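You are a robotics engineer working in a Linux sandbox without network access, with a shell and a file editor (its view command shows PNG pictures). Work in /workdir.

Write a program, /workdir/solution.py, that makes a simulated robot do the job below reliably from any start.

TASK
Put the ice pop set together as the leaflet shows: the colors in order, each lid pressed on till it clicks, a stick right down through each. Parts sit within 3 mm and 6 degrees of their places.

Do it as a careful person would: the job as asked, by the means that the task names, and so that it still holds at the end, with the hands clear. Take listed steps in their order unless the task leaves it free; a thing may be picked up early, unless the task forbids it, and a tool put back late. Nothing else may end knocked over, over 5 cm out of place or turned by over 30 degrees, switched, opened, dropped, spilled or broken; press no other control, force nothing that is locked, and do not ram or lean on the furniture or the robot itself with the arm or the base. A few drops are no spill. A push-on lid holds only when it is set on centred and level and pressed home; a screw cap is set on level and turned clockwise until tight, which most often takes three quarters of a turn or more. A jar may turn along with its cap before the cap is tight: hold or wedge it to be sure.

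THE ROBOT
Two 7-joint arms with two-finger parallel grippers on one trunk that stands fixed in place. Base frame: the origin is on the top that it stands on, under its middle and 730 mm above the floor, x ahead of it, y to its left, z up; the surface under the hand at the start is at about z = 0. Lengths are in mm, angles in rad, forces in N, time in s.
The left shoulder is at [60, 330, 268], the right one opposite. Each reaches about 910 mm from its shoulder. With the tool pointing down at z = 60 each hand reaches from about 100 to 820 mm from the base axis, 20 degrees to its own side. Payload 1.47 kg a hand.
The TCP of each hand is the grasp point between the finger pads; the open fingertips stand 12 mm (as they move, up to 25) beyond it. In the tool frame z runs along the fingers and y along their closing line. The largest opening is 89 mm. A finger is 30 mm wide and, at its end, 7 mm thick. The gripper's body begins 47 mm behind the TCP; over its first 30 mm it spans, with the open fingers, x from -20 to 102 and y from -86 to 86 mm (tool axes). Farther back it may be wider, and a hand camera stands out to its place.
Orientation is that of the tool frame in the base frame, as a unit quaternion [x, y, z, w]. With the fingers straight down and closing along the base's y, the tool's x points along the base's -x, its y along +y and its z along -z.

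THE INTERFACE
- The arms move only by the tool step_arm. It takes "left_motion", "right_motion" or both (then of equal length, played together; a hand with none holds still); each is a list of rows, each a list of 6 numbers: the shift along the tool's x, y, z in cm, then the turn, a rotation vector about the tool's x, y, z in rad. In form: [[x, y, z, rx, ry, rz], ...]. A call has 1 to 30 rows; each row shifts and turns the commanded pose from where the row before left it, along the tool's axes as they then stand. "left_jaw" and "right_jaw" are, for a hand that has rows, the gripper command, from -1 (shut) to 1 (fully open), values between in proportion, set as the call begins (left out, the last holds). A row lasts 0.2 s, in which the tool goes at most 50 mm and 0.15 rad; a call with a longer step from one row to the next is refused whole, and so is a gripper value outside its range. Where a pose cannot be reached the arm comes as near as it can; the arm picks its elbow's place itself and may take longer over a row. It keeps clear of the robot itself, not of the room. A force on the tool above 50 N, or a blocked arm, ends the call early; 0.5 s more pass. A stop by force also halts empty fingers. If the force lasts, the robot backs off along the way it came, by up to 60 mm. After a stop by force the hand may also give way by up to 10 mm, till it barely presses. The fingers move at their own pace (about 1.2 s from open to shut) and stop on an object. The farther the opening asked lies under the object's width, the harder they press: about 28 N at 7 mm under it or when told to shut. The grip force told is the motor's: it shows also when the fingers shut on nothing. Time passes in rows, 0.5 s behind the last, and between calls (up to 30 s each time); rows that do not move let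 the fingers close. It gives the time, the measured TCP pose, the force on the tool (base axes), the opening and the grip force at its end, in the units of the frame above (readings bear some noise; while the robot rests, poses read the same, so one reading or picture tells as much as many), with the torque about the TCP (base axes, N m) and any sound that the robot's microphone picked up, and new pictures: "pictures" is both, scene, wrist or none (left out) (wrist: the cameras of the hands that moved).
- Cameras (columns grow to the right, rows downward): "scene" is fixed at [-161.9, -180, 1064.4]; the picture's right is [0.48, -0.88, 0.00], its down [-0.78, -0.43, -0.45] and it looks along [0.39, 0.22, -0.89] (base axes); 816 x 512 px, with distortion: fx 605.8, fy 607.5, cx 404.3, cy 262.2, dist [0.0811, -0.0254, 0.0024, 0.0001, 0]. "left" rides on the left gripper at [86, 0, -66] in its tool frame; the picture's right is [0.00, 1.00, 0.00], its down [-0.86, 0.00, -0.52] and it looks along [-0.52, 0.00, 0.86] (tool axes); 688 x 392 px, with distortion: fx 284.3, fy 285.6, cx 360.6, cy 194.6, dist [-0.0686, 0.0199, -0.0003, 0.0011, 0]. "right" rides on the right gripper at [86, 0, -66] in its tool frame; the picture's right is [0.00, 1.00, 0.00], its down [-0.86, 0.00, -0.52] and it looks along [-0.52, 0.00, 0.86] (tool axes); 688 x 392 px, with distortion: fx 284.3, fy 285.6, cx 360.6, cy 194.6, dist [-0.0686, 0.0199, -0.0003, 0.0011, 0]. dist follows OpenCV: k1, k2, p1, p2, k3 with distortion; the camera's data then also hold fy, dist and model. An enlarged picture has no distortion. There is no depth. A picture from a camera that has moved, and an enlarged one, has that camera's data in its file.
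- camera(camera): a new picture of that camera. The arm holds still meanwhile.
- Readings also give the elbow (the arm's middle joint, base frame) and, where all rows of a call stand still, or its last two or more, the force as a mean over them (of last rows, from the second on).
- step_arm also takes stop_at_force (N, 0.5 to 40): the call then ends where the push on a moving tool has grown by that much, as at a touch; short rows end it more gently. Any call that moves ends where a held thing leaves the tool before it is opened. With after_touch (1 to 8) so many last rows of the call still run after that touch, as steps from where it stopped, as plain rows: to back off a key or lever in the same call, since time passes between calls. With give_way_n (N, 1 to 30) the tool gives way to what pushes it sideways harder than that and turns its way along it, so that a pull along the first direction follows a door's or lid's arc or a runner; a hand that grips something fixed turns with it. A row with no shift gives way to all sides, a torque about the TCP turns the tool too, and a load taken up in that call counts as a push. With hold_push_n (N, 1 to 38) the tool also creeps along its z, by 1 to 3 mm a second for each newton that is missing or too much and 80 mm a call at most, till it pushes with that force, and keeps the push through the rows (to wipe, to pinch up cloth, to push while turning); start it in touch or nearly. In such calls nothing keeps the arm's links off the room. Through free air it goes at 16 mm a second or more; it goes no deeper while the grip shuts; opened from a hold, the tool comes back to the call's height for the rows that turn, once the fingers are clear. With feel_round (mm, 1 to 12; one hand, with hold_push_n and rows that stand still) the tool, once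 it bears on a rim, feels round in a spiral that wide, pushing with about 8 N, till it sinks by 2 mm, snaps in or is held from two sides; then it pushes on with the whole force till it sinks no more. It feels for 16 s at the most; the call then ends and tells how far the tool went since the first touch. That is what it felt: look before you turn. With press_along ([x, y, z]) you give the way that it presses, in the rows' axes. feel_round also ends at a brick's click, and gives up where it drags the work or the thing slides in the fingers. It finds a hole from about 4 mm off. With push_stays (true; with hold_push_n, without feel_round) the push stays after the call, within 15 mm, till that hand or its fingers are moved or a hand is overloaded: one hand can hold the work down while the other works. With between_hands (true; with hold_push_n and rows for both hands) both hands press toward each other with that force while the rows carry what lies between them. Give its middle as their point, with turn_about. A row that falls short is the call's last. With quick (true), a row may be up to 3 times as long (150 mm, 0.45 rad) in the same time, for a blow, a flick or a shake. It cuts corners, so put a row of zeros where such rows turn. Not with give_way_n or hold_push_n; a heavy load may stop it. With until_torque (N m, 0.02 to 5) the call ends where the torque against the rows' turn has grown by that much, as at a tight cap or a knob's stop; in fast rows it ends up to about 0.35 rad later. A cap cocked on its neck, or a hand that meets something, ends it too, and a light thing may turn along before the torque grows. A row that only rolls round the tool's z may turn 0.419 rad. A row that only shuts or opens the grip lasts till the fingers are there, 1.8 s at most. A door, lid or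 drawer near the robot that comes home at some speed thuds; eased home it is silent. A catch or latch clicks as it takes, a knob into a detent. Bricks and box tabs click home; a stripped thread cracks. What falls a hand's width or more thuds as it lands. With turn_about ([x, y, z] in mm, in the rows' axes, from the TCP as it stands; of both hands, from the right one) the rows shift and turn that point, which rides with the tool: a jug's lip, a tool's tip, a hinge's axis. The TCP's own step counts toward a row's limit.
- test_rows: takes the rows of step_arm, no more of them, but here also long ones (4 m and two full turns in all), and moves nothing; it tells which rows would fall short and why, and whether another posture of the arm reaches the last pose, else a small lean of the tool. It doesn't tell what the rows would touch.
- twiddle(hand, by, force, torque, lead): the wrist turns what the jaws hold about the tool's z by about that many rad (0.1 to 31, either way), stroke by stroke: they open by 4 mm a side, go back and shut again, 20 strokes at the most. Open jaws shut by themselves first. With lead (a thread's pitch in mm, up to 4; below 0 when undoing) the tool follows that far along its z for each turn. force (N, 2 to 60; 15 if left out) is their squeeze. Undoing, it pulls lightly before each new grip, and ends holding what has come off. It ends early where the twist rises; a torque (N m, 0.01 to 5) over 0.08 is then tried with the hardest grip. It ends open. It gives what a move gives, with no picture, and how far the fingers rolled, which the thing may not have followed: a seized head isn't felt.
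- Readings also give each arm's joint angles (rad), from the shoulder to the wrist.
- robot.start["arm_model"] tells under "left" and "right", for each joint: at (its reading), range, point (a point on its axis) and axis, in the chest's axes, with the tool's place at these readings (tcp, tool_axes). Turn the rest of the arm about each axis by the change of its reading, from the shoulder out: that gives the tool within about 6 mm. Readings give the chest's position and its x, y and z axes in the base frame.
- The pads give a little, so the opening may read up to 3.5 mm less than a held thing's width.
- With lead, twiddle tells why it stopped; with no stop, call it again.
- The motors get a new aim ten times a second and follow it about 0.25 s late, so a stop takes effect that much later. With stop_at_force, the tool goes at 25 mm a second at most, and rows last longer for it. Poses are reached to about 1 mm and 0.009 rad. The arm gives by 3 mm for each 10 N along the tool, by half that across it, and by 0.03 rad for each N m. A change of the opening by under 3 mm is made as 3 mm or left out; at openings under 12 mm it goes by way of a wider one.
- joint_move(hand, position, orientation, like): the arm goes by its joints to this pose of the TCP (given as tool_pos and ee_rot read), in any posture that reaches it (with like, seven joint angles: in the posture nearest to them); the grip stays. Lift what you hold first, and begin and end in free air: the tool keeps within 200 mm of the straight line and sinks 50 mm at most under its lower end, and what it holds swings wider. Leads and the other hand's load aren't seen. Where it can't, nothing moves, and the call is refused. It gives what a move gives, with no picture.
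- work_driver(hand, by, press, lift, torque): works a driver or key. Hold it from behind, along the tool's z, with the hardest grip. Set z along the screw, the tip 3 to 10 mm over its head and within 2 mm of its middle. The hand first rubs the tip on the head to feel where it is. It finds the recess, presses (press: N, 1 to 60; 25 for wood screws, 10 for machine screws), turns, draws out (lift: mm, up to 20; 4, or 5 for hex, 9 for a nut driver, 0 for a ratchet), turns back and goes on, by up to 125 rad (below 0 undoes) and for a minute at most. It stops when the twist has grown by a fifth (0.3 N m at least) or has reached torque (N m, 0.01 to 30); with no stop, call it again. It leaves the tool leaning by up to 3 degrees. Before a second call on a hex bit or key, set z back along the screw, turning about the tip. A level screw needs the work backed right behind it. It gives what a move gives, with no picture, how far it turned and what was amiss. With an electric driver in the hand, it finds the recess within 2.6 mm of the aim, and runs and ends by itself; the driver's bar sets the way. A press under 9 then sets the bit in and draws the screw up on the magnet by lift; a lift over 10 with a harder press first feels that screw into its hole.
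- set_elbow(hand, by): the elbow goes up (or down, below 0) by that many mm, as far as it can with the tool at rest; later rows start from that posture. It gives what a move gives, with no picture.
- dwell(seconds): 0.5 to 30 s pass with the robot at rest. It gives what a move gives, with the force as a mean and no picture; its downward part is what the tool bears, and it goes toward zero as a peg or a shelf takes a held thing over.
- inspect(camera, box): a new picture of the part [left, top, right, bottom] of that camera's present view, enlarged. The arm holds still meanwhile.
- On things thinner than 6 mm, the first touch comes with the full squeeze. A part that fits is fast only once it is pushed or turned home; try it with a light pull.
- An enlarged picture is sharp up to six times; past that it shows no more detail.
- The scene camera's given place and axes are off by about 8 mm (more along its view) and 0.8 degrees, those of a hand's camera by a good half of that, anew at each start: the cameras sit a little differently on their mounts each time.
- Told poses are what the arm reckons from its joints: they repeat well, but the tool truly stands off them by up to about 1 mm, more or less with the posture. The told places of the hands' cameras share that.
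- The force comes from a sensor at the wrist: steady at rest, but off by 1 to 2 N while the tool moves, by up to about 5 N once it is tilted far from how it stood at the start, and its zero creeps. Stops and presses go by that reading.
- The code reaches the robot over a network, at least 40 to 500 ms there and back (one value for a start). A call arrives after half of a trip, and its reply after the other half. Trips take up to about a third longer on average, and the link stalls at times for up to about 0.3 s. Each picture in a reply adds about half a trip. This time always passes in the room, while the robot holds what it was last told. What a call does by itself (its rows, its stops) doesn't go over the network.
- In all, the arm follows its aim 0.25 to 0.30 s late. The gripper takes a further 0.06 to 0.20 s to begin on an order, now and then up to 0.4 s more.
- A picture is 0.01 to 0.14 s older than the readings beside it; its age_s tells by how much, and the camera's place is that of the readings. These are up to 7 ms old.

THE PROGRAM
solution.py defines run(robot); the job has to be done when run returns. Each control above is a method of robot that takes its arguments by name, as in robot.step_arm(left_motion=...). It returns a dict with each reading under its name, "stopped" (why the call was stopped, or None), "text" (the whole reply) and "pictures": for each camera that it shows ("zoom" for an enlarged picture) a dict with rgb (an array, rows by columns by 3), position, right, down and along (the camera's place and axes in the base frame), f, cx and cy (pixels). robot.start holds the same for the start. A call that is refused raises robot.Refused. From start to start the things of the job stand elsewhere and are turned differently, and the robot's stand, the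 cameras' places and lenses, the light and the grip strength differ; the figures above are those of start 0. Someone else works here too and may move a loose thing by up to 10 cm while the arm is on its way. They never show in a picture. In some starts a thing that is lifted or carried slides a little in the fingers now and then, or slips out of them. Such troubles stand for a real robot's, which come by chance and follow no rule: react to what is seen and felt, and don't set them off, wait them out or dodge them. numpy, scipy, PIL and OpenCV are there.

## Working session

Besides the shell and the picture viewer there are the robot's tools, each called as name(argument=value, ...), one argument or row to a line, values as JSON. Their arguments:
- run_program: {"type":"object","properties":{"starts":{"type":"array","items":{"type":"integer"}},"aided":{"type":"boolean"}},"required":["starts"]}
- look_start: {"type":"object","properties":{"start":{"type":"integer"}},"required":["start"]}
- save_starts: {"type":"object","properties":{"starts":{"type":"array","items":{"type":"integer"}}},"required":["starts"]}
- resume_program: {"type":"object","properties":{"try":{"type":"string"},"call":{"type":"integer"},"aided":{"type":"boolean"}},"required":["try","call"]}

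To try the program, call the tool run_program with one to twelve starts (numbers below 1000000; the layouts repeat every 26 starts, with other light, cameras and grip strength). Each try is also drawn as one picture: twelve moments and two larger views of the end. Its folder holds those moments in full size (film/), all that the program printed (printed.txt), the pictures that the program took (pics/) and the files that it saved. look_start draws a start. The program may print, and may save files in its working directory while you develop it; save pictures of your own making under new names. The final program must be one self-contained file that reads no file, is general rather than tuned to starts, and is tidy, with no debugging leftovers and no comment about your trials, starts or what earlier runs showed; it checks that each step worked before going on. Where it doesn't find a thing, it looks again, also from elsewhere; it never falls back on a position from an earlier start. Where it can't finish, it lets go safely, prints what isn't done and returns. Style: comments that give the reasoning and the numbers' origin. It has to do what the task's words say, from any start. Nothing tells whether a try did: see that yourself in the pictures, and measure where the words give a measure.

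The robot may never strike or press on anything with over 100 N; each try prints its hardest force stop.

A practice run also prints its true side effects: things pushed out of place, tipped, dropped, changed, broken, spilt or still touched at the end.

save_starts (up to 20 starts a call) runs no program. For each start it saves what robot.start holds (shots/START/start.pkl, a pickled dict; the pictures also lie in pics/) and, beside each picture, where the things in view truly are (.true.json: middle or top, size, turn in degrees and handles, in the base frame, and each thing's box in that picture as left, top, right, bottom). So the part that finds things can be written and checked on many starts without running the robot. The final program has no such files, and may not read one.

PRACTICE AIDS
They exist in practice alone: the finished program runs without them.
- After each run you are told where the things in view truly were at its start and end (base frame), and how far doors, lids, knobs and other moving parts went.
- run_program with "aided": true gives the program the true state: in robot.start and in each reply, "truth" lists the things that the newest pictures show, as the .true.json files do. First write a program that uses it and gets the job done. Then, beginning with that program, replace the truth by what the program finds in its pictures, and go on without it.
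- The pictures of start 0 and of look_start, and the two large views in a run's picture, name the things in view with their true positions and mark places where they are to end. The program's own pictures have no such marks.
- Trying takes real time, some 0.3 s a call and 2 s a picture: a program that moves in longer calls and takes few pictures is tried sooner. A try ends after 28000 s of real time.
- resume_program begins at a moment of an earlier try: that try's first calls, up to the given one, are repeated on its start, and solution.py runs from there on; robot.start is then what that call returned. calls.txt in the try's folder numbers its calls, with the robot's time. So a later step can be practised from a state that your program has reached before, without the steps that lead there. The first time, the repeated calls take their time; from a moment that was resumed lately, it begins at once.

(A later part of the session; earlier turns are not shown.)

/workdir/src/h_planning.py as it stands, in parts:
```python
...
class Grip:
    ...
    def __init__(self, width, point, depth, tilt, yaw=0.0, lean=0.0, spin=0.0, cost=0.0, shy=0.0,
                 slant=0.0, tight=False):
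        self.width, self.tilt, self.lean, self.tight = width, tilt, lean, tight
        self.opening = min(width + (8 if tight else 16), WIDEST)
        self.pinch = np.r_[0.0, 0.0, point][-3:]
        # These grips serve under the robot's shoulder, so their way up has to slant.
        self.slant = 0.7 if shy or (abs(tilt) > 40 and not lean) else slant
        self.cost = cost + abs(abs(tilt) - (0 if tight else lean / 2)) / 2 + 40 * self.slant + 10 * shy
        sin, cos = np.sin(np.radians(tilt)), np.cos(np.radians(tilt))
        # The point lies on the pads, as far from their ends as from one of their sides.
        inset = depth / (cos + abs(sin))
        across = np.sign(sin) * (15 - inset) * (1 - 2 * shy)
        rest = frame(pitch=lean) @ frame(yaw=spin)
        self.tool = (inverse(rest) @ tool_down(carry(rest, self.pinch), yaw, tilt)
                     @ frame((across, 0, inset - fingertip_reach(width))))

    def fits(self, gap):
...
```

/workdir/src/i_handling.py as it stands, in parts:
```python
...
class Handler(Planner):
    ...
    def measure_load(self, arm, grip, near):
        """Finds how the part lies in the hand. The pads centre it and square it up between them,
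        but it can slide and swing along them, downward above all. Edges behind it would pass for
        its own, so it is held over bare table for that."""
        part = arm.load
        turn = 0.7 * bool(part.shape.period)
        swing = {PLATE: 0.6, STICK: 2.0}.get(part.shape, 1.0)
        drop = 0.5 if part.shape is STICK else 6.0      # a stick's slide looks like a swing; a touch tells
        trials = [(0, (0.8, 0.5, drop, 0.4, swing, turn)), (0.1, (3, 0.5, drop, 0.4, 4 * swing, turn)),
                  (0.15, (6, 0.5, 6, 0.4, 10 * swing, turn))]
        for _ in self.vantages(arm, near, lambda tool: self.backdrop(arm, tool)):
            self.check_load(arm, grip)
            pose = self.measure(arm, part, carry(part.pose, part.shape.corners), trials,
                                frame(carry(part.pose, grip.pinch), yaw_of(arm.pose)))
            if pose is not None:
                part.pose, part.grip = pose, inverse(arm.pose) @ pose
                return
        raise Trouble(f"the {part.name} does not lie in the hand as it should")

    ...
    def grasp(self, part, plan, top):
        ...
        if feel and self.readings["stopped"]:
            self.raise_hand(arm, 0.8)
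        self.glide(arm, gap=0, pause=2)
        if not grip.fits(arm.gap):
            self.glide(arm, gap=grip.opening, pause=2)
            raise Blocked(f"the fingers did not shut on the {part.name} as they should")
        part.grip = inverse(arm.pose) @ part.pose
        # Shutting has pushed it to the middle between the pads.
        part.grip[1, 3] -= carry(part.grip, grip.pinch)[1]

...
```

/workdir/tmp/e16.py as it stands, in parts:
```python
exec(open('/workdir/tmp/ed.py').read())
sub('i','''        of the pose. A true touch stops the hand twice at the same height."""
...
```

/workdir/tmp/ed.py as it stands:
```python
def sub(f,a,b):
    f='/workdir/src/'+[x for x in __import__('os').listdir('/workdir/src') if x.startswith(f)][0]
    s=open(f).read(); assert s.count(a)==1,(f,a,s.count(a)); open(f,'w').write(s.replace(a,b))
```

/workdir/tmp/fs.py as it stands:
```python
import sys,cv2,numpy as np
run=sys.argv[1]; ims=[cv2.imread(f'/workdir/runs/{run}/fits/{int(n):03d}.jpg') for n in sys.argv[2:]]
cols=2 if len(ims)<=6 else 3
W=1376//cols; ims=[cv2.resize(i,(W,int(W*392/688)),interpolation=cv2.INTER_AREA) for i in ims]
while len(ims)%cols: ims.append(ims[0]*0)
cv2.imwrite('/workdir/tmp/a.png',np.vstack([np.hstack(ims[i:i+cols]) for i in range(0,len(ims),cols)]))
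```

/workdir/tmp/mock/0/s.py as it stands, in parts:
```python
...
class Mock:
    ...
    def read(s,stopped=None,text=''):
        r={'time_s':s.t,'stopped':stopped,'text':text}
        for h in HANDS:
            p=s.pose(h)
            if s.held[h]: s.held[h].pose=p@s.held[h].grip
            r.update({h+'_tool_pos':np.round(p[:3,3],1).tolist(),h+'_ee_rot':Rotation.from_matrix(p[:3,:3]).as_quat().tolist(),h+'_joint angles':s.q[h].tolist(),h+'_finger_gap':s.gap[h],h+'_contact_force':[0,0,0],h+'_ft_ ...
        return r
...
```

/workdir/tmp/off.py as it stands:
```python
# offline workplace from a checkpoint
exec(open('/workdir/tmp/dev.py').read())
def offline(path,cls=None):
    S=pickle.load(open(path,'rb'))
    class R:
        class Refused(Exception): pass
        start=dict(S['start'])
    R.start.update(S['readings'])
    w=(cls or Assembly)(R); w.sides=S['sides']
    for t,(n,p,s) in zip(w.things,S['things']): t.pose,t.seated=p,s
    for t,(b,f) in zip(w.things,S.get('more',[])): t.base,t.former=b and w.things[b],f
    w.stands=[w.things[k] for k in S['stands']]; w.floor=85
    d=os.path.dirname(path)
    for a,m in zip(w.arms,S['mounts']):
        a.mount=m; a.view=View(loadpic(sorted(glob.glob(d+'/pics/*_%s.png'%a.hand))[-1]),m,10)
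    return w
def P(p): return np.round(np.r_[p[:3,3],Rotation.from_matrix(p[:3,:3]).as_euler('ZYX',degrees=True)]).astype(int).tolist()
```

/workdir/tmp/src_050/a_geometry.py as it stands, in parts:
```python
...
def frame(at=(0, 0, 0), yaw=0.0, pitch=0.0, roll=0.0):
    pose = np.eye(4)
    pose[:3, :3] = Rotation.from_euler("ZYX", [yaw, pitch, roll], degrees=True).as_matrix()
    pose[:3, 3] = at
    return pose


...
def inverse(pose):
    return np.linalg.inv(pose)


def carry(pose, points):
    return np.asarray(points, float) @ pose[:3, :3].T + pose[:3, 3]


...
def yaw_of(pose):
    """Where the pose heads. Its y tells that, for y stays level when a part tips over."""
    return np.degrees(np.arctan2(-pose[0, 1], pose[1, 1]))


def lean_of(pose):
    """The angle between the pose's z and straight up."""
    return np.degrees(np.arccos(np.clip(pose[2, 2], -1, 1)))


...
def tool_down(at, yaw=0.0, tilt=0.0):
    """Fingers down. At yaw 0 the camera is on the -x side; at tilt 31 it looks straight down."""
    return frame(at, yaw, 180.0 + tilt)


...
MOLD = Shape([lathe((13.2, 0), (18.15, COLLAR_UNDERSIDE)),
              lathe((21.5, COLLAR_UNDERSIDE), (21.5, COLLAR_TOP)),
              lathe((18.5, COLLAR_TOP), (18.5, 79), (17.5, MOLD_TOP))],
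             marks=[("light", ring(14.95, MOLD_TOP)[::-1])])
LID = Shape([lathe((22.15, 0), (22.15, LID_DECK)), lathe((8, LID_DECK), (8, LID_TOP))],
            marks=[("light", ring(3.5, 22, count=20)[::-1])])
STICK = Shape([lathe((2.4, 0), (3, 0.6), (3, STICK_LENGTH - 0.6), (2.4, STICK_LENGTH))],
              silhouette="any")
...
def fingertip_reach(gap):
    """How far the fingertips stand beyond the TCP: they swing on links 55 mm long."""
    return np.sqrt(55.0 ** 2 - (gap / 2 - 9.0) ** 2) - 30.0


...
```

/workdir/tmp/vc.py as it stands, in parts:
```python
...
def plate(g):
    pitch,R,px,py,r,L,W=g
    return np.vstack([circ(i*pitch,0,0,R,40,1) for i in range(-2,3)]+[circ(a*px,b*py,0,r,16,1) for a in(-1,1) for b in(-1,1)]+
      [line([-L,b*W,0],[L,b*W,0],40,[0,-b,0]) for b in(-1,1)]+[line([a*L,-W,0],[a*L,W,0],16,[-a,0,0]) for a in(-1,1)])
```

run_program(
  starts=[95,92,60,71,84],
)

```text
start 95: the program ran to its end; ended at 1025 s after 560 calls; force stops 0; side effects: none; picture: runs/053_start95/film.png
truly, at the start (base frame, mm): drip tray middle [303.0, -24.0, 9.0], turned -86.0 degrees; end stand middle [147.0, 405.0, 41.0], turned -105.0 degrees; end stand middle [472.0, 229.0, 41.0], turned -130.0 degrees; rack plate middle [464.0, -19.0, 5.0], turned -85.0 degrees; red pop mold middle [344.0, 420.0, 40.0], turned -61.0 degrees; wooden stick middle [492.0, -218.0, 73.0], turned -112.0 degrees; orange pop mold middle [186.0, -18.0, 40.0], turned -51.0 degrees; wooden stick middle [478.0, -251.0, 73.0], turned -112.0 degrees; yellow pop mold middle [269.0, 192.0, 40.0], turned 109.0 degrees; wooden stick middle [465.0, -285.0, 73.0], turned -112.0 degrees; green pop mold middle [258.0, 342.0, 40.0], turned 104.0 degrees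; wooden stick middle [451.0, -318.0, 73.0], turned -112.0 degrees; purple pop mold middle [165.0, 179.0, 40.0], turned 78.0 degrees; wooden stick middle [438.0, -351.0, 73.0], turned -112.0 degrees; red mold lid middle [303.0, -309.0, 12.0], turned -86.0 degrees; yellow mold lid middle [200.0, -287.0, 12.0], turned -81.0 degrees
truly, at the end (base frame, mm): drip tray middle [302.0, -24.0, 9.0], turned -85.0 degrees; end stand middle [291.0, 114.0, 45.0], turned -85.0 degrees; end stand middle [314.0, -161.0, 45.0], turned 95.0 degrees; rack plate middle [302.0, -24.0, 77.0], turned 95.0 degrees; red pop mold middle [344.0, 420.0, 40.0], turned -61.0 degrees; wooden stick middle [492.0, -218.0, 73.0], turned -112.0 degrees; orange pop mold middle [122.0, -80.0, 18.0], turned 149.0 degrees; wooden stick middle [478.0, -251.0, 73.0], turned -112.0 degrees; yellow pop mold middle [270.0, 193.0, 40.0], turned 108.0 degrees; wooden stick middle [465.0, -285.0, 73.0], turned -112.0 degrees; green pop mold middle [258.0, 342.0, 40.0], turned 104.0 degrees; wooden stick middle [451.0, -318.0, 73.0], turned -112.0 degrees; purple pop mold middle [99.0, 179.0, 18.0], turned 91.0 degrees; wooden stick middle [438.0, -351.0, 73.0], turned -112.0 degrees; red mold lid middle [303.0, -309.0, 12.0], turned -86.0 degrees; orange mold lid middle [152.0, -446.0, 12.0], turned 144.0 degrees

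start 92: the program ran to its end; ended at 383 s after 213 calls; force stops 0; side effects: none; picture: runs/053_start92/film.png
truly, at the start (base frame, mm): drip tray middle [303.0, 174.0, 9.0], turned 97.0 degrees; end stand middle [316.0, 400.0, 41.0], turned -141.0 degrees; end stand middle [97.0, 444.0, 41.0], turned 177.0 degrees; rack plate middle [445.0, 130.0, 5.0], turned -96.0 degrees; red pop mold middle [240.0, 544.0, 40.0], turned 123.0 degrees; wooden stick middle [449.0, -71.0, 73.0], turned -99.0 degrees; orange pop mold middle [97.0, 563.0, 40.0], turned 152.0 degrees; wooden stick middle [443.0, -106.0, 73.0], turned -99.0 degrees; yellow pop mold middle [511.0, 418.0, 40.0], turned 121.0 degrees; wooden stick middle [437.0, -142.0, 73.0], turned -99.0 degrees; green pop mold middle [395.0, 586.0, 40.0], turned -123.0 degrees; wooden stick middle [432.0, -177.0, 73.0], turned -99.0 degrees; purple pop mold middle [433.0, 508.0, 40.0], turned -136.0 degrees; wooden stick middle [426.0, -213.0, 73.0], turned -99.0 degrees; red mold lid middle [342.0, -118.0, 12.0], turned -93.0 degrees; orange mold lid middle [115.0, -131.0, 12.0], turned -169.0 degrees
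truly, at the end (base frame, mm): drip tray middle [305.0, 174.0, 9.0], turned 97.0 degrees; end stand middle [320.0, 38.0, 45.0], turned 96.0 degrees; end stand middle [289.0, 312.0, 45.0], turned 97.0 degrees; rack plate middle [273.0, 260.0, 53.0], turned -85.0 degrees; red pop mold middle [240.0, 544.0, 40.0], turned 123.0 degrees; wooden stick middle [449.0, -71.0, 73.0], turned -99.0 degrees; orange pop mold middle [97.0, 563.0, 40.0], turned 152.0 degrees; wooden stick middle [443.0, -106.0, 73.0], turned -99.0 degrees; yellow pop mold middle [511.0, 418.0, 40.0], turned 121.0 degrees; wooden stick middle [437.0, -142.0, 73.0], turned -99.0 degrees; green pop mold middle [395.0, 586.0, 40.0], turned -123.0 degrees; wooden stick middle [432.0, -177.0, 73.0], turned -99.0 degrees; purple pop mold middle [433.0, 508.0, 40.0], turned -136.0 degrees; wooden stick middle [426.0, -213.0, 73.0], turned -99.0 degrees; red mold lid middle [342.0, -118.0, 12.0], turned -93.0 degrees; orange mold lid middle [115.0, -131.0, 12.0], turned -169.0 degrees
in next_move
    raise Blocked(f"no hand can take the {parts[0].name} to its place")
<run_path>.Blocked: no hand can take the rack plate to its place

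start 60: the program ran to its end; ended at 676 s after 366 calls; force stops 0; side effects: none; picture: runs/053_start60/film.png
truly, at the start (base frame, mm): drip tray middle [318.0, -136.0, 9.0], turned -90.0 degrees; end stand middle [204.0, -154.0, 41.0], turned 1.0 degrees; rack plate middle [421.0, -168.0, 5.0], turned -89.0 degrees; red pop mold middle [339.0, 191.0, 40.0], turned 159.0 degrees; wooden stick middle [505.0, -376.0, 73.0], turned -115.0 degrees; orange pop mold middle [432.0, 216.0, 40.0], turned -44.0 degrees; wooden stick middle [490.0, -409.0, 73.0], turned -115.0 degrees; yellow pop mold middle [96.0, 198.0, 40.0], turned -39.0 degrees; wooden stick middle [475.0, -441.0, 73.0], turned -115.0 degrees; green pop mold middle [507.0, 213.0, 40.0], turned 12.0 degrees; wooden stick middle [460.0, -474.0, 73.0], turned -115.0 degrees; wooden stick middle [445.0, -507.0, 73.0], turned -115.0 degrees; red mold lid middle [336.0, -353.0, 12.0], turned -82.0 degrees; orange mold lid middle [146.0, -450.0, 12.0], turned 81.0 degrees; yellow mold lid middle [258.0, -484.0, 12.0], turned 22.0 degrees; green mold lid middle [129.0, -258.0, 12.0], turned 161.0 degrees
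truly, at the end (base frame, mm): drip tray middle [318.0, -136.0, 9.0], turned -90.0 degrees; end stand middle [319.0, -274.0, 45.0], turned 90.0 degrees; end stand middle [318.0, 2.0, 45.0], turned -90.0 degrees; rack plate middle [319.0, -137.0, 77.0], turned -90.0 degrees; red pop mold middle [339.0, 191.0, 40.0], turned 159.0 degrees; wooden stick middle [505.0, -376.0, 73.0], turned -115.0 degrees; orange pop mold middle [432.0, 216.0, 40.0], turned -44.0 degrees; wooden stick middle [490.0, -409.0, 73.0], turned -115.0 degrees; yellow pop mold middle [96.0, 198.0, 40.0], turned -39.0 degrees; wooden stick middle [475.0, -441.0, 73.0], turned -115.0 degrees; green pop mold middle [507.0, 213.0, 40.0], turned 12.0 degrees; wooden stick middle [460.0, -474.0, 73.0], turned -115.0 degrees; purple pop mold middle [131.0, 46.0, 40.0], turned -137.0 degrees; wooden stick middle [445.0, -507.0, 73.0], turned -115.0 degrees; red mold lid middle [336.0, -353.0, 12.0], turned -82.0 degrees; orange mold lid middle [146.0, -450.0, 12.0], turned 81.0 degrees

start 71: the program ran to its end; ended at 823 s after 417 calls; force stops 0; side effects: none; picture: runs/053_start71/film.png
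truly, at the start (base frame, mm): drip tray middle [313.0, -119.0, 9.0], turned -92.0 degrees; end stand middle [449.0, 87.0, 41.0], turned 45.0 degrees; end stand middle [502.0, -147.0, 41.0], turned -7.0 degrees; rack plate middle [434.0, -123.0, 5.0], turned -87.0 degrees; red pop mold middle [224.0, 125.0, 40.0], turned 109.0 degrees; wooden stick middle [509.0, -329.0, 73.0], turned -88.0 degrees; orange pop mold middle [432.0, 248.0, 40.0], turned 96.0 degrees; wooden stick middle [510.0, -365.0, 73.0], turned -88.0 degrees; yellow pop mold middle [301.0, 348.0, 40.0], turned -179.0 degrees; wooden stick middle [512.0, -401.0, 73.0], turned -88.0 degrees; green pop mold middle [148.0, -102.0, 40.0], turned -12.0 degrees; wooden stick middle [513.0, -437.0, 73.0], turned -88.0 degrees; purple pop mold middle [150.0, 211.0, 40.0], turned 168.0 degrees; wooden stick middle [514.0, -473.0, 73.0], turned -88.0 degrees; red mold lid middle [410.0, -404.0, 12.0], turned -67.0 degrees; orange mold lid middle [208.0, -561.0, 12.0], turned -130.0 degrees
truly, at the end (base frame, mm): drip tray middle [314.0, -119.0, 9.0], turned -92.0 degrees; end stand middle [319.0, 19.0, 45.0], turned -92.0 degrees; end stand middle [308.0, -257.0, 45.0], turned 88.0 degrees; rack plate middle [313.0, -119.0, 77.0], turned -92.0 degrees; red pop mold middle [224.0, 125.0, 40.0], turned 109.0 degrees; wooden stick middle [509.0, -329.0, 73.0], turned -88.0 degrees; orange pop mold middle [432.0, 248.0, 40.0], turned 96.0 degrees; wooden stick middle [510.0, -365.0, 73.0], turned -88.0 degrees; yellow pop mold middle [301.0, 348.0, 40.0], turned -179.0 degrees; wooden stick middle [512.0, -401.0, 73.0], turned -88.0 degrees; green pop mold middle [150.0, -102.0, 40.0], turned -11.0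 degrees; wooden stick middle [513.0, -437.0, 73.0], turned -88.0 degrees; purple pop mold middle [150.0, 211.0, 40.0], turned 168.0 degrees; wooden stick middle [514.0, -473.0, 73.0], turned -88.0 degrees; red mold lid middle [410.0, -404.0, 12.0], turned -67.0 degrees; orange mold lid middle [208.0, -561.0, 12.0], turned -130.0 degrees

start 84: the program ran to its end; ended at 375 s after 185 calls; force stops 0; side effects: none; picture: runs/053_start84/film.png
truly, at the start (base frame, mm): drip tray middle [244.0, -138.0, 9.0], turned -50.0 degrees; end stand middle [-118.0, 86.0, 41.0], turned 8.0 degrees; end stand middle [54.0, -137.0, 41.0], turned 163.0 degrees; rack plate middle [358.0, -60.0, 5.0], turned -34.0 degrees; red pop mold middle [212.0, 104.0, 40.0], turned -100.0 degrees; wooden stick middle [506.0, -227.0, 73.0], turned -28.0 degrees; orange pop mold middle [223.0, -337.0, 40.0], turned 158.0 degrees; wooden stick middle [538.0, -245.0, 73.0], turned -28.0 degrees; yellow pop mold middle [89.0, 74.0, 40.0], turned 80.0 degrees; wooden stick middle [570.0, -262.0, 73.0], turned -28.0 degrees; green pop mold middle [128.0, -240.0, 40.0], turned -59.0 degrees; wooden stick middle [601.0, -279.0, 73.0], turned -28.0 degrees; purple pop mold middle [92.0, 196.0, 40.0], turned 8.0 degrees; wooden stick middle [633.0, -296.0, 73.0], turned -28.0 degrees; red mold lid middle [469.0, -372.0, 12.0], turned -43.0 degrees; orange mold lid middle [317.0, -541.0, 12.0], turned 121.0 degrees
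truly, at the end (base frame, mm): drip tray middle [243.0, -139.0, 9.0], turned -50.0 degrees; end stand middle [155.0, -33.0, 45.0], turned 130.0 degrees; end stand middle [332.0, -245.0, 45.0], turned -50.0 degrees; rack plate middle [244.0, -139.0, 77.0], turned -50.0 degrees; red pop mold middle [212.0, 104.0, 40.0], turned -100.0 degrees; wooden stick middle [506.0, -227.0, 73.0], turned -28.0 degrees; orange pop mold middle [223.0, -337.0, 40.0], turned 158.0 degrees; wooden stick middle [538.0, -245.0, 73.0], turned -28.0 degrees; yellow pop mold middle [89.0, 74.0, 40.0], turned 80.0 degrees; wooden stick middle [570.0, -262.0, 73.0], turned -28.0 degrees; green pop mold middle [128.0, -240.0, 40.0], turned -59.0 degrees; wooden stick middle [601.0, -279.0, 73.0], turned -28.0 degrees; purple pop mold middle [92.0, 196.0, 40.0], turned 8.0 degrees; wooden stick middle [633.0, -296.0, 73.0], turned -28.0 degrees; red mold lid middle [469.0, -372.0, 12.0], turned -43.0 degrees; orange mold lid middle [317.0, -541.0, 12.0], turned 121.0 degrees
```

```bash
cd /workdir; python tmp/sm.py 053 | cut -c1-900
```

```text
053_start60:  cal:plate 4 0.96 cal:plate 4 0.95 survey#63 a> a< rP> [#155 rack plate does not lie in hand as it should] rP< [#228 stand missing] [#283 rack plate does not lie in hand as it should] rP<
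  low: id orange lid 0.49/0.34; #143 stand 0.42; #143 stand 0.43; #146 stand 0.54; #146 stand 0.54; #219 stand 0.49; #219 stand 0.50; #222 stand 0.37; #222 stand 0.38; #225 stand 0.34; #225 stand 0.34; #228 stand 0.36; #228 stand 0.29; #264 stand 0.49
   t 667.6 cpu 123
053_start71:  cal:plate 4 0.98 cal:plate 4 0.97 survey#64 a> a< rP> [#150 stand missing] [#152 INJECT 244 -68 252] [#154 rack plate DROP] rP>-20 [#209 stand missing] [#250 stand missing] [#289 stand missing] rP> [#361 rack plate missing] rP>
  low: #144 stand 0.37; #144 stand 0.37; #147 stand 0.39; #147 stand 0.38; #361 rack plate 0.27
   t 815.2 cpu 166
053_start84:  cal:plate 4 0.99 cal:plate 4 1.00 survey#71 a<15 a>-15 rP<
  low: id stand 0.48/0.68; id stand 0.47/0.59
   t 365.1 cpu 76
053_start92:  cal:plate 4 0.94 cal:plate 4 0.97 survey#64 a< a<-45~? [#100 left hand cannot get down to stand] a<-30~ a<-30 rP> [#181 INJECT 248 261 153] [#183 rack plate DROP]
  END #213 <run_path>.Blocked: no hand can take the rack plate to its place
  low: id orange mold 0.47/0.39; id stand 0.38/0.36; id orange mold 0.49/0.44; id stand 0.43/0.55; #176 stand 0.48; #176 stand 0.47; #179 stand 0.26
   t 383.1 cpu 93
053_start95:  cal:plate 4 0.98 cal:plate 4 0.97 survey#105 a<30! [#133 stand misfit] [#153 stand misfit] a< rP> [#222 stand missing] [#224 INJECT 199 29 241] [#226 rack plate DROP] rP> [#290 stand missing] [#333 stand missing] [#377 stand missing] rP< [#477 rack plate does not lie in hand as it should] rP>
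  low: id stand 0.49/0.29; id rack plate 0.49/0.19; id stand 0.38/0.48; #215 stand 0.27; #215 stand 0.27; #219 stand 0.36; #219 stand 0.35; #222 stand 0.30; #283 stand 0.30; #283 stand 0.29; #287 stand 0.34; #287 stand 0.34; #290 stand 0.27; #326 stand 0.29
   t 1018.2 cpu 157
```

```bash
cd /workdir; grep -n -A1 "measure" runs/053_start60/log.txt | grep -v "^--" | paste - - | cut -c1-190 | sed -n '16,40p'; grep -n -A1 "measure" runs/053_start84/log.txt | grep -v "^--" | paste - - | cut -c1-190 | tail -8
```

```text
204:measure stand share 0.86 pose [317.0, -204.9, 101.6, 89.9, -0.2, -0.2] change [-2.1, 0.5, 1.1, 0.1, -0.0, 0.3]	205-      fit picture 16
206:measure stand share 0.67 pose [325.8, -204.9, 102.7, 90.0, -0.0, -25.1] change [11.6, 0.4, -2.9, 0.2, 24.9, 0.5]	207-      fit picture 17
217:measure stand share 0.82 pose [319.2, -274.5, 4.1, 90.1, -0.0, -0.0] change [0.1, -0.4, 0.1, 0.0, -0.0, -0.0]	218-      fit picture 18
219:measure stand share 0.83 pose [319.2, -274.5, 4.1, 90.1, -0.0, -0.0] change [0.1, -0.3, 0.1, 0.0, -0.0, -0.0]	220-      fit picture 19
232:measure rack plate share 0.98 pose [420.7, -168.9, 0.3, 90.6, 0.0, 0.0] change [-0.2, 1.0, 0.3, -0.3, -0.0, 0.0]	233-      fit picture 20
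238:measure rack plate share 0.95 pose [420.6, -169.0, 0.3, 90.7, -0.0, 0.0] change [-0.2, 0.1, 0.3, 0.0, -0.0, 0.0]	239-      fit picture 21
246:measure stand share 0.42 pose [318.0, 1.6, 4.0, 89.7, 0.0, -0.0] change [-0.3, -1.7, 0.0, 0.0, -0.0, -0.0]	247-      fit picture 22
248:measure stand share 0.43 pose [317.8, 1.5, 4.0, 89.6, 0.0, -0.0] change [-0.4, -1.4, -0.0, -0.1, -0.0, -0.0]	249-      fit picture 23
253:measure stand share 0.54 pose [318.0, -274.6, 4.0, 89.8, -0.0, -0.0] change [-0.2, 1.3, 0.0, -0.4, -0.0, 0.0]	254-      fit picture 24
255:measure stand share 0.54 pose [318.0, -274.6, 4.1, 89.8, -0.0, -0.0] change [-0.1, 1.2, 0.1, -0.4, -0.0, 0.0]	256-      fit picture 25
260:measure rack plate share 0.08 pose [363.9, -101.1, 114.9, 90.8, 0.2, -0.2] change [0.4, -0.2, -5.6, 0.1, 0.0, -0.0]	261-      fit picture 26
262:measure rack plate share 0.10 pose [364.1, -101.8, 119.2, 90.8, 1.2, -0.2] change [1.0, 0.1, -1.3, 0.1, -1.0, -0.0]	263-      fit picture 27
264:measure rack plate share 0.10 pose [364.3, -101.6, 126.3, 91.0, 9.3, -0.2] change [0.2, 0.2, 5.8, 0.3, -9.1, -0.0]	265-      fit picture 28
269:measure rack plate share 0.16 pose [294.1, -187.0, 98.0, 91.0, 0.0, -0.0] change [0.1, -0.9, -22.4, 0.1, 0.2, -0.1]	270-      fit picture 29
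271:measure rack plate share 0.17 pose [294.0, -187.1, 97.7, 91.0, -0.4, -0.0] change [0.2, -1.0, -22.7, 0.1, 0.7, -0.1]	272-      fit picture 30
273:measure rack plate share 0.13 pose [294.6, -181.7, 102.6, 91.3, 4.0, -0.0] change [-5.5, -0.3, -17.7, 0.4, -3.7, -0.1]	274-      fit picture 31
278:measure rack plate share 0.16 pose [435.0, -134.7, 116.3, 91.4, 0.2, -0.1] change [-0.3, 0.3, -4.4, 0.5, -0.1, -0.0]	279-      fit picture 32
280:measure rack plate share 0.18 pose [434.9, -132.4, 116.2, 91.4, 0.6, -0.1] change [-2.7, 0.2, -4.5, 0.5, -0.5, -0.0]	281-      fit picture 33
282:measure rack plate share 0.13 pose [434.6, -133.3, 113.2, 91.7, 8.5, 0.1] change [-2.4, -0.0, -7.5, 0.8, -8.4, -0.1]	283-      fit picture 34
336:measure rack plate share 0.98 pose [155.2, -87.3, 45.1, -90.8, 17.2, 0.6] change [-0.7, 0.8, -0.3, 0.2, -0.0, -0.0]	337-      fit picture 35
343:measure rack plate share 0.95 pose [155.2, -87.7, 45.1, -90.8, 17.2, 0.6] change [0.4, 0.0, -0.3, 0.0, -0.0, -0.0]	344-      fit picture 36
352:measure stand share 0.49 pose [318.6, 2.9, 4.0, 90.1, 0.0, -0.0] change [1.3, -0.6, -0.0, 0.4, 0.0, 0.0]	353-      fit picture 37
354:measure stand share 0.50 pose [318.6, 2.8, 4.1, 90.0, 0.0, -0.0] change [1.2, -0.6, 0.1, 0.3, 0.0, 0.0]	355-      fit picture 38
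359:measure stand share 0.37 pose [319.2, -273.5, 4.0, 90.1, -0.0, -0.0] change [1.2, -1.3, -0.0, 0.4, 0.0, -0.0]	360-      fit picture 39
361:measure stand share 0.38 pose [319.2, -273.6, 4.0, 89.8, -0.0, -0.0] change [1.0, -1.2, -0.0, 0.0, 0.0, -0.0]	362-      fit picture 40
249:measure rack plate share 0.99 pose [358.7, -61.2, 0.5, 146.2, -0.0, 0.0] change [0.1, -0.3, 0.5, 0.2, -0.0, 0.0]	250-      fit picture 18
256:measure rack plate share 0.99 pose [358.6, -61.2, 0.8, 146.2, -0.0, 0.0] change [0.2, 0.1, 0.8, -0.0, -0.0, 0.0]	257-      fit picture 19
265:measure stand share 0.80 pose [154.2, -33.9, 4.0, 130.7, 0.0, 0.0] change [0.6, 0.2, 0.0, 0.1, 0.0, 0.0]	266-      fit picture 20
267:measure stand share 0.80 pose [154.2, -33.9, 4.1, 130.7, 0.0, 0.0] change [0.6, 0.2, 0.1, 0.1, 0.0, 0.0]	268-      fit picture 21
273:measure stand share 0.77 pose [332.0, -245.3, 3.9, 130.6, 0.0, 0.0] change [-1.0, -1.4, -0.1, 0.6, 0.0, 0.0]	274-      fit picture 22
275:measure stand share 0.73 pose [332.0, -245.3, 4.0, 130.6, 0.0, 0.0] change [-1.0, -1.4, -0.0, 0.5, 0.0, 0.0]	276-      fit picture 23
280:measure rack plate share 0.90 pose [232.6, -238.9, 122.2, 130.1, -0.2, -0.3] change [-0.6, 0.7, 1.0, 0.4, -0.0, -0.0]	281-      fit picture 24
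291:measure rack plate share 0.95 pose [243.6, -139.9, 72.6, 130.1, -0.0, 0.0] change [0.4, -0.1, 0.6, 0.1, -0.0, 0.0]	292-      fit picture 25
```

```bash
cd /workdir; python tmp/fs.py 053_start60 22 24 26 32; sed -n '238,246p' runs/053_start60/log.txt | cut -c1-200
```

```text
measure rack plate share 0.95 pose [420.6, -169.0, 0.3, 90.7, -0.0, 0.0] change [-0.2, 0.1, 0.3, 0.0, -0.0, 0.0]
      fit picture 21
   #138 t=269.1 step_ r [443.3, -169.0, 26.3] F [0.6, -0.2, 0.5] gap 26.0 q [0.35, 0.22, 0.04, 2.45, -0.01, 0.48, -1.17] {'stop_at_force': 5.0}  
   #139 t=270.8 step_ r [443.2, -169.0, 26.3] F [0.2, -0.2, 1.0] gap 9.5 q [0.35, 0.22, 0.04, 2.45, -0.01, 0.47, -1.17] {'right_jaw': -1.0}  
   #140 t=273.3 step_ r [443.5, -168.5, 126.6] F [0.6, -0.3, -0.7] gap 9.5 q [0.34, -0.03, 0.06, 2.39, 0.01, 0.78, -1.18]   
vantage [70.0, -70.0, 0.0] 0.71 32.38
   #141 t=274.7 joint r [409.9, -65.2, 147.3] F [0.5, -0.3, -0.6] gap 9.5 q [0.46, 0.0, 0.19, 2.28, 0.0, 0.85, -0.93]   
   #143 inspect right [101, 19, 301, 133]
measure stand share 0.42 pose [318.0, 1.6, 4.0, 89.7, 0.0, -0.0] change [-0.3, -1.7, 0.0, 0.0, -0.0, -0.0]
```

View /workdir/tmp/a.png

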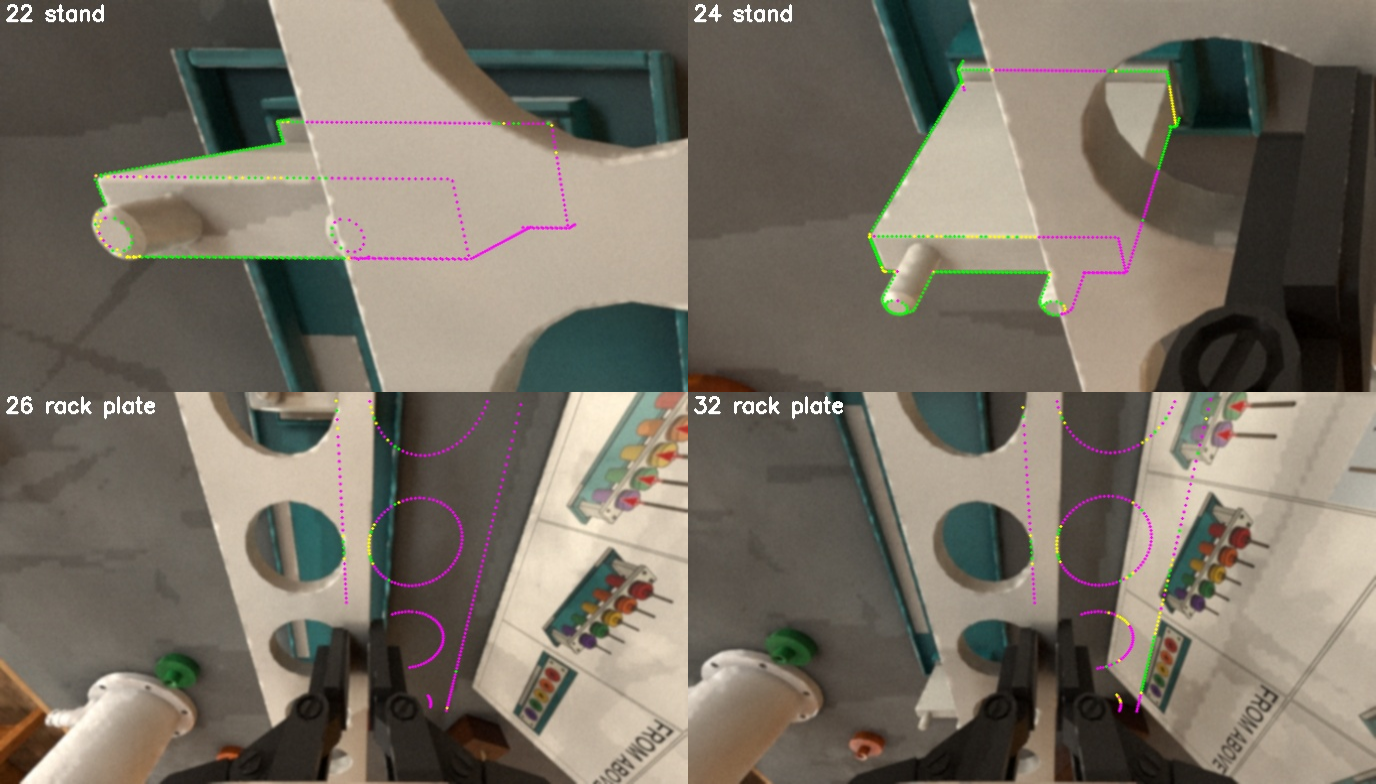

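```bash
cd /workdir; grep -n "pinch" src/*.py; cat > tmp/e1.py <<'EOF'
exec(open('/workdir/tmp/ed.py').read())
sub('h', '''        self.pinch = np.r_[0.0, 0.0, point][-3:]
''', '')
sub('h', '''        rest = frame(pitch=lean) @ frame(yaw=spin)
        self.tool = (inverse(rest) @ tool_down(carry(rest, self.pinch), yaw, tilt)
                     @ frame((across, 0, inset - fingertip_reach(width))))
''', '''        self.pinch = np.array([-across, 0, fingertip_reach(width) - inset])     # in the tool frame
        rest = frame(pitch=lean) @ frame(yaw=spin)
        self.tool = (inverse(rest) @ tool_down(carry(rest, np.r_[0, 0, point][-3:]), yaw, tilt)
                     @ frame(-self.pinch))
''')
sub('i', '''frame(carry(part.pose, grip.pinch), yaw_of(arm.pose)))''', '''frame(carry(arm.pose, grip.pinch), yaw_of(arm.pose)))''')
sub('i', '''carry(part.grip, grip.pinch)[1]''', '''carry(part.grip @ hold, grip.pinch)[1]''')
EOF
python tmp/e1.py; grep -n "pinch" src/*.py; cat > tmp/t71.py <<'EOF'
exec(open('/workdir/tmp/off.py').read())
old={}; exec(''.join(open(f).read() for f in sorted(glob.glob('/workdir/tmp/src_050/[a-y]_*.py'))),old)
for n in 'STAND MOLD LID STICK'.split():
    for T in ('GRIPS','TIGHT_GRIPS'):
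        a,b=old[T][old[n]],globals()[T][globals()[n]]
        print(n,T,len(a),len(b),max(abs(x.tool-y.tool).max() for x,y in zip(a,b)),max(abs(carry(y.tool,y.pinch)-x.pinch).max() for x,y in zip(a,b)))
w=offline(sorted(glob.glob('/workdir/runs/053_start92/cp_*.pkl'))[-1]); t=time.time()
print(P(w.plate.pose),P(inverse(w.tray.pose)@w.plate.pose),lean_of(w.plate.pose))
EOF
python tmp/t71.py; tail -30 runs/053_start92/log.txt | grep -v "^  *#" | cut -c1-200
```

```text
src/h_planning.py:23:        self.pinch = np.r_[0.0, 0.0, point][-3:]
src/h_planning.py:32:        self.tool = (inverse(rest) @ tool_down(carry(rest, self.pinch), yaw, tilt)
src/i_handling.py:136:                                frame(carry(part.pose, grip.pinch), yaw_of(arm.pose)))
src/i_handling.py:230:        part.grip[1, 3] -= carry(part.grip, grip.pinch)[1]
src/h_planning.py:30:        self.pinch = np.array([-across, 0, fingertip_reach(width) - inset])     # in the tool frame
src/h_planning.py:33:                     @ frame(-self.pinch))
src/i_handling.py:136:                                frame(carry(arm.pose, grip.pinch), yaw_of(arm.pose)))
src/i_handling.py:230:        part.grip[1, 3] -= carry(part.grip @ hold, grip.pinch)[1]
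STAND GRIPS 39 39 0.0 7.105427357601002e-15
STAND TIGHT_GRIPS 378 378 0.0 7.105427357601002e-15
MOLD GRIPS 23 23 0.0 7.105427357601002e-15
MOLD TIGHT_GRIPS 189 189 0.0 1.4210854715202004e-14
LID GRIPS 16 16 0.0 3.552713678800501e-15
LID TIGHT_GRIPS 105 105 0.0 3.552713678800501e-15
STICK GRIPS 11 11 0.0 1.4210854715202004e-14
STICK TIGHT_GRIPS 168 168 0.0 0.0
[277, 261, 51, 95, -10, -52] [90, 16, 51, -2, -10, -52] 53.10100631387237
fits 0.42 [279.3, 264.2, 34.1, 95.7, -2.1, -42.3] 0.36 0.51 [275.8, 267.1, 30.5, 95.1, -9.0, 14.9] 0.42
identify rack plate 0.54 0.42 [275.8, 267.1, 30.5, 95.1, -9.0, 14.9]
fits 0.70 [277.3, 261.3, 51.0, 95.1, -9.6, -52.5] 0.92
identify rack plate 0.76 0.92 [277.3, 261.3, 51.0, 95.1, -9.6, -52.5]
CHECKPOINT 213 rack plate t 383.1 cpu 93
Traceback (most recent call last):
  File "solution.py", line 2564, in run
    w.assemble(); w.withdraw()
    ~~~~~~~~~~^^
  File "solution.py", line 2392, in assemble
    part, plan = self.next_move(to_do)
                 ~~~~~~~~~~~~~~^^^^^^^
  File "solution.py", line 2359, in next_move
    raise Blocked(f"no hand can take the {parts[0].name} to its place")
<run_path>.Blocked: no hand can take the rack plate to its place
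```

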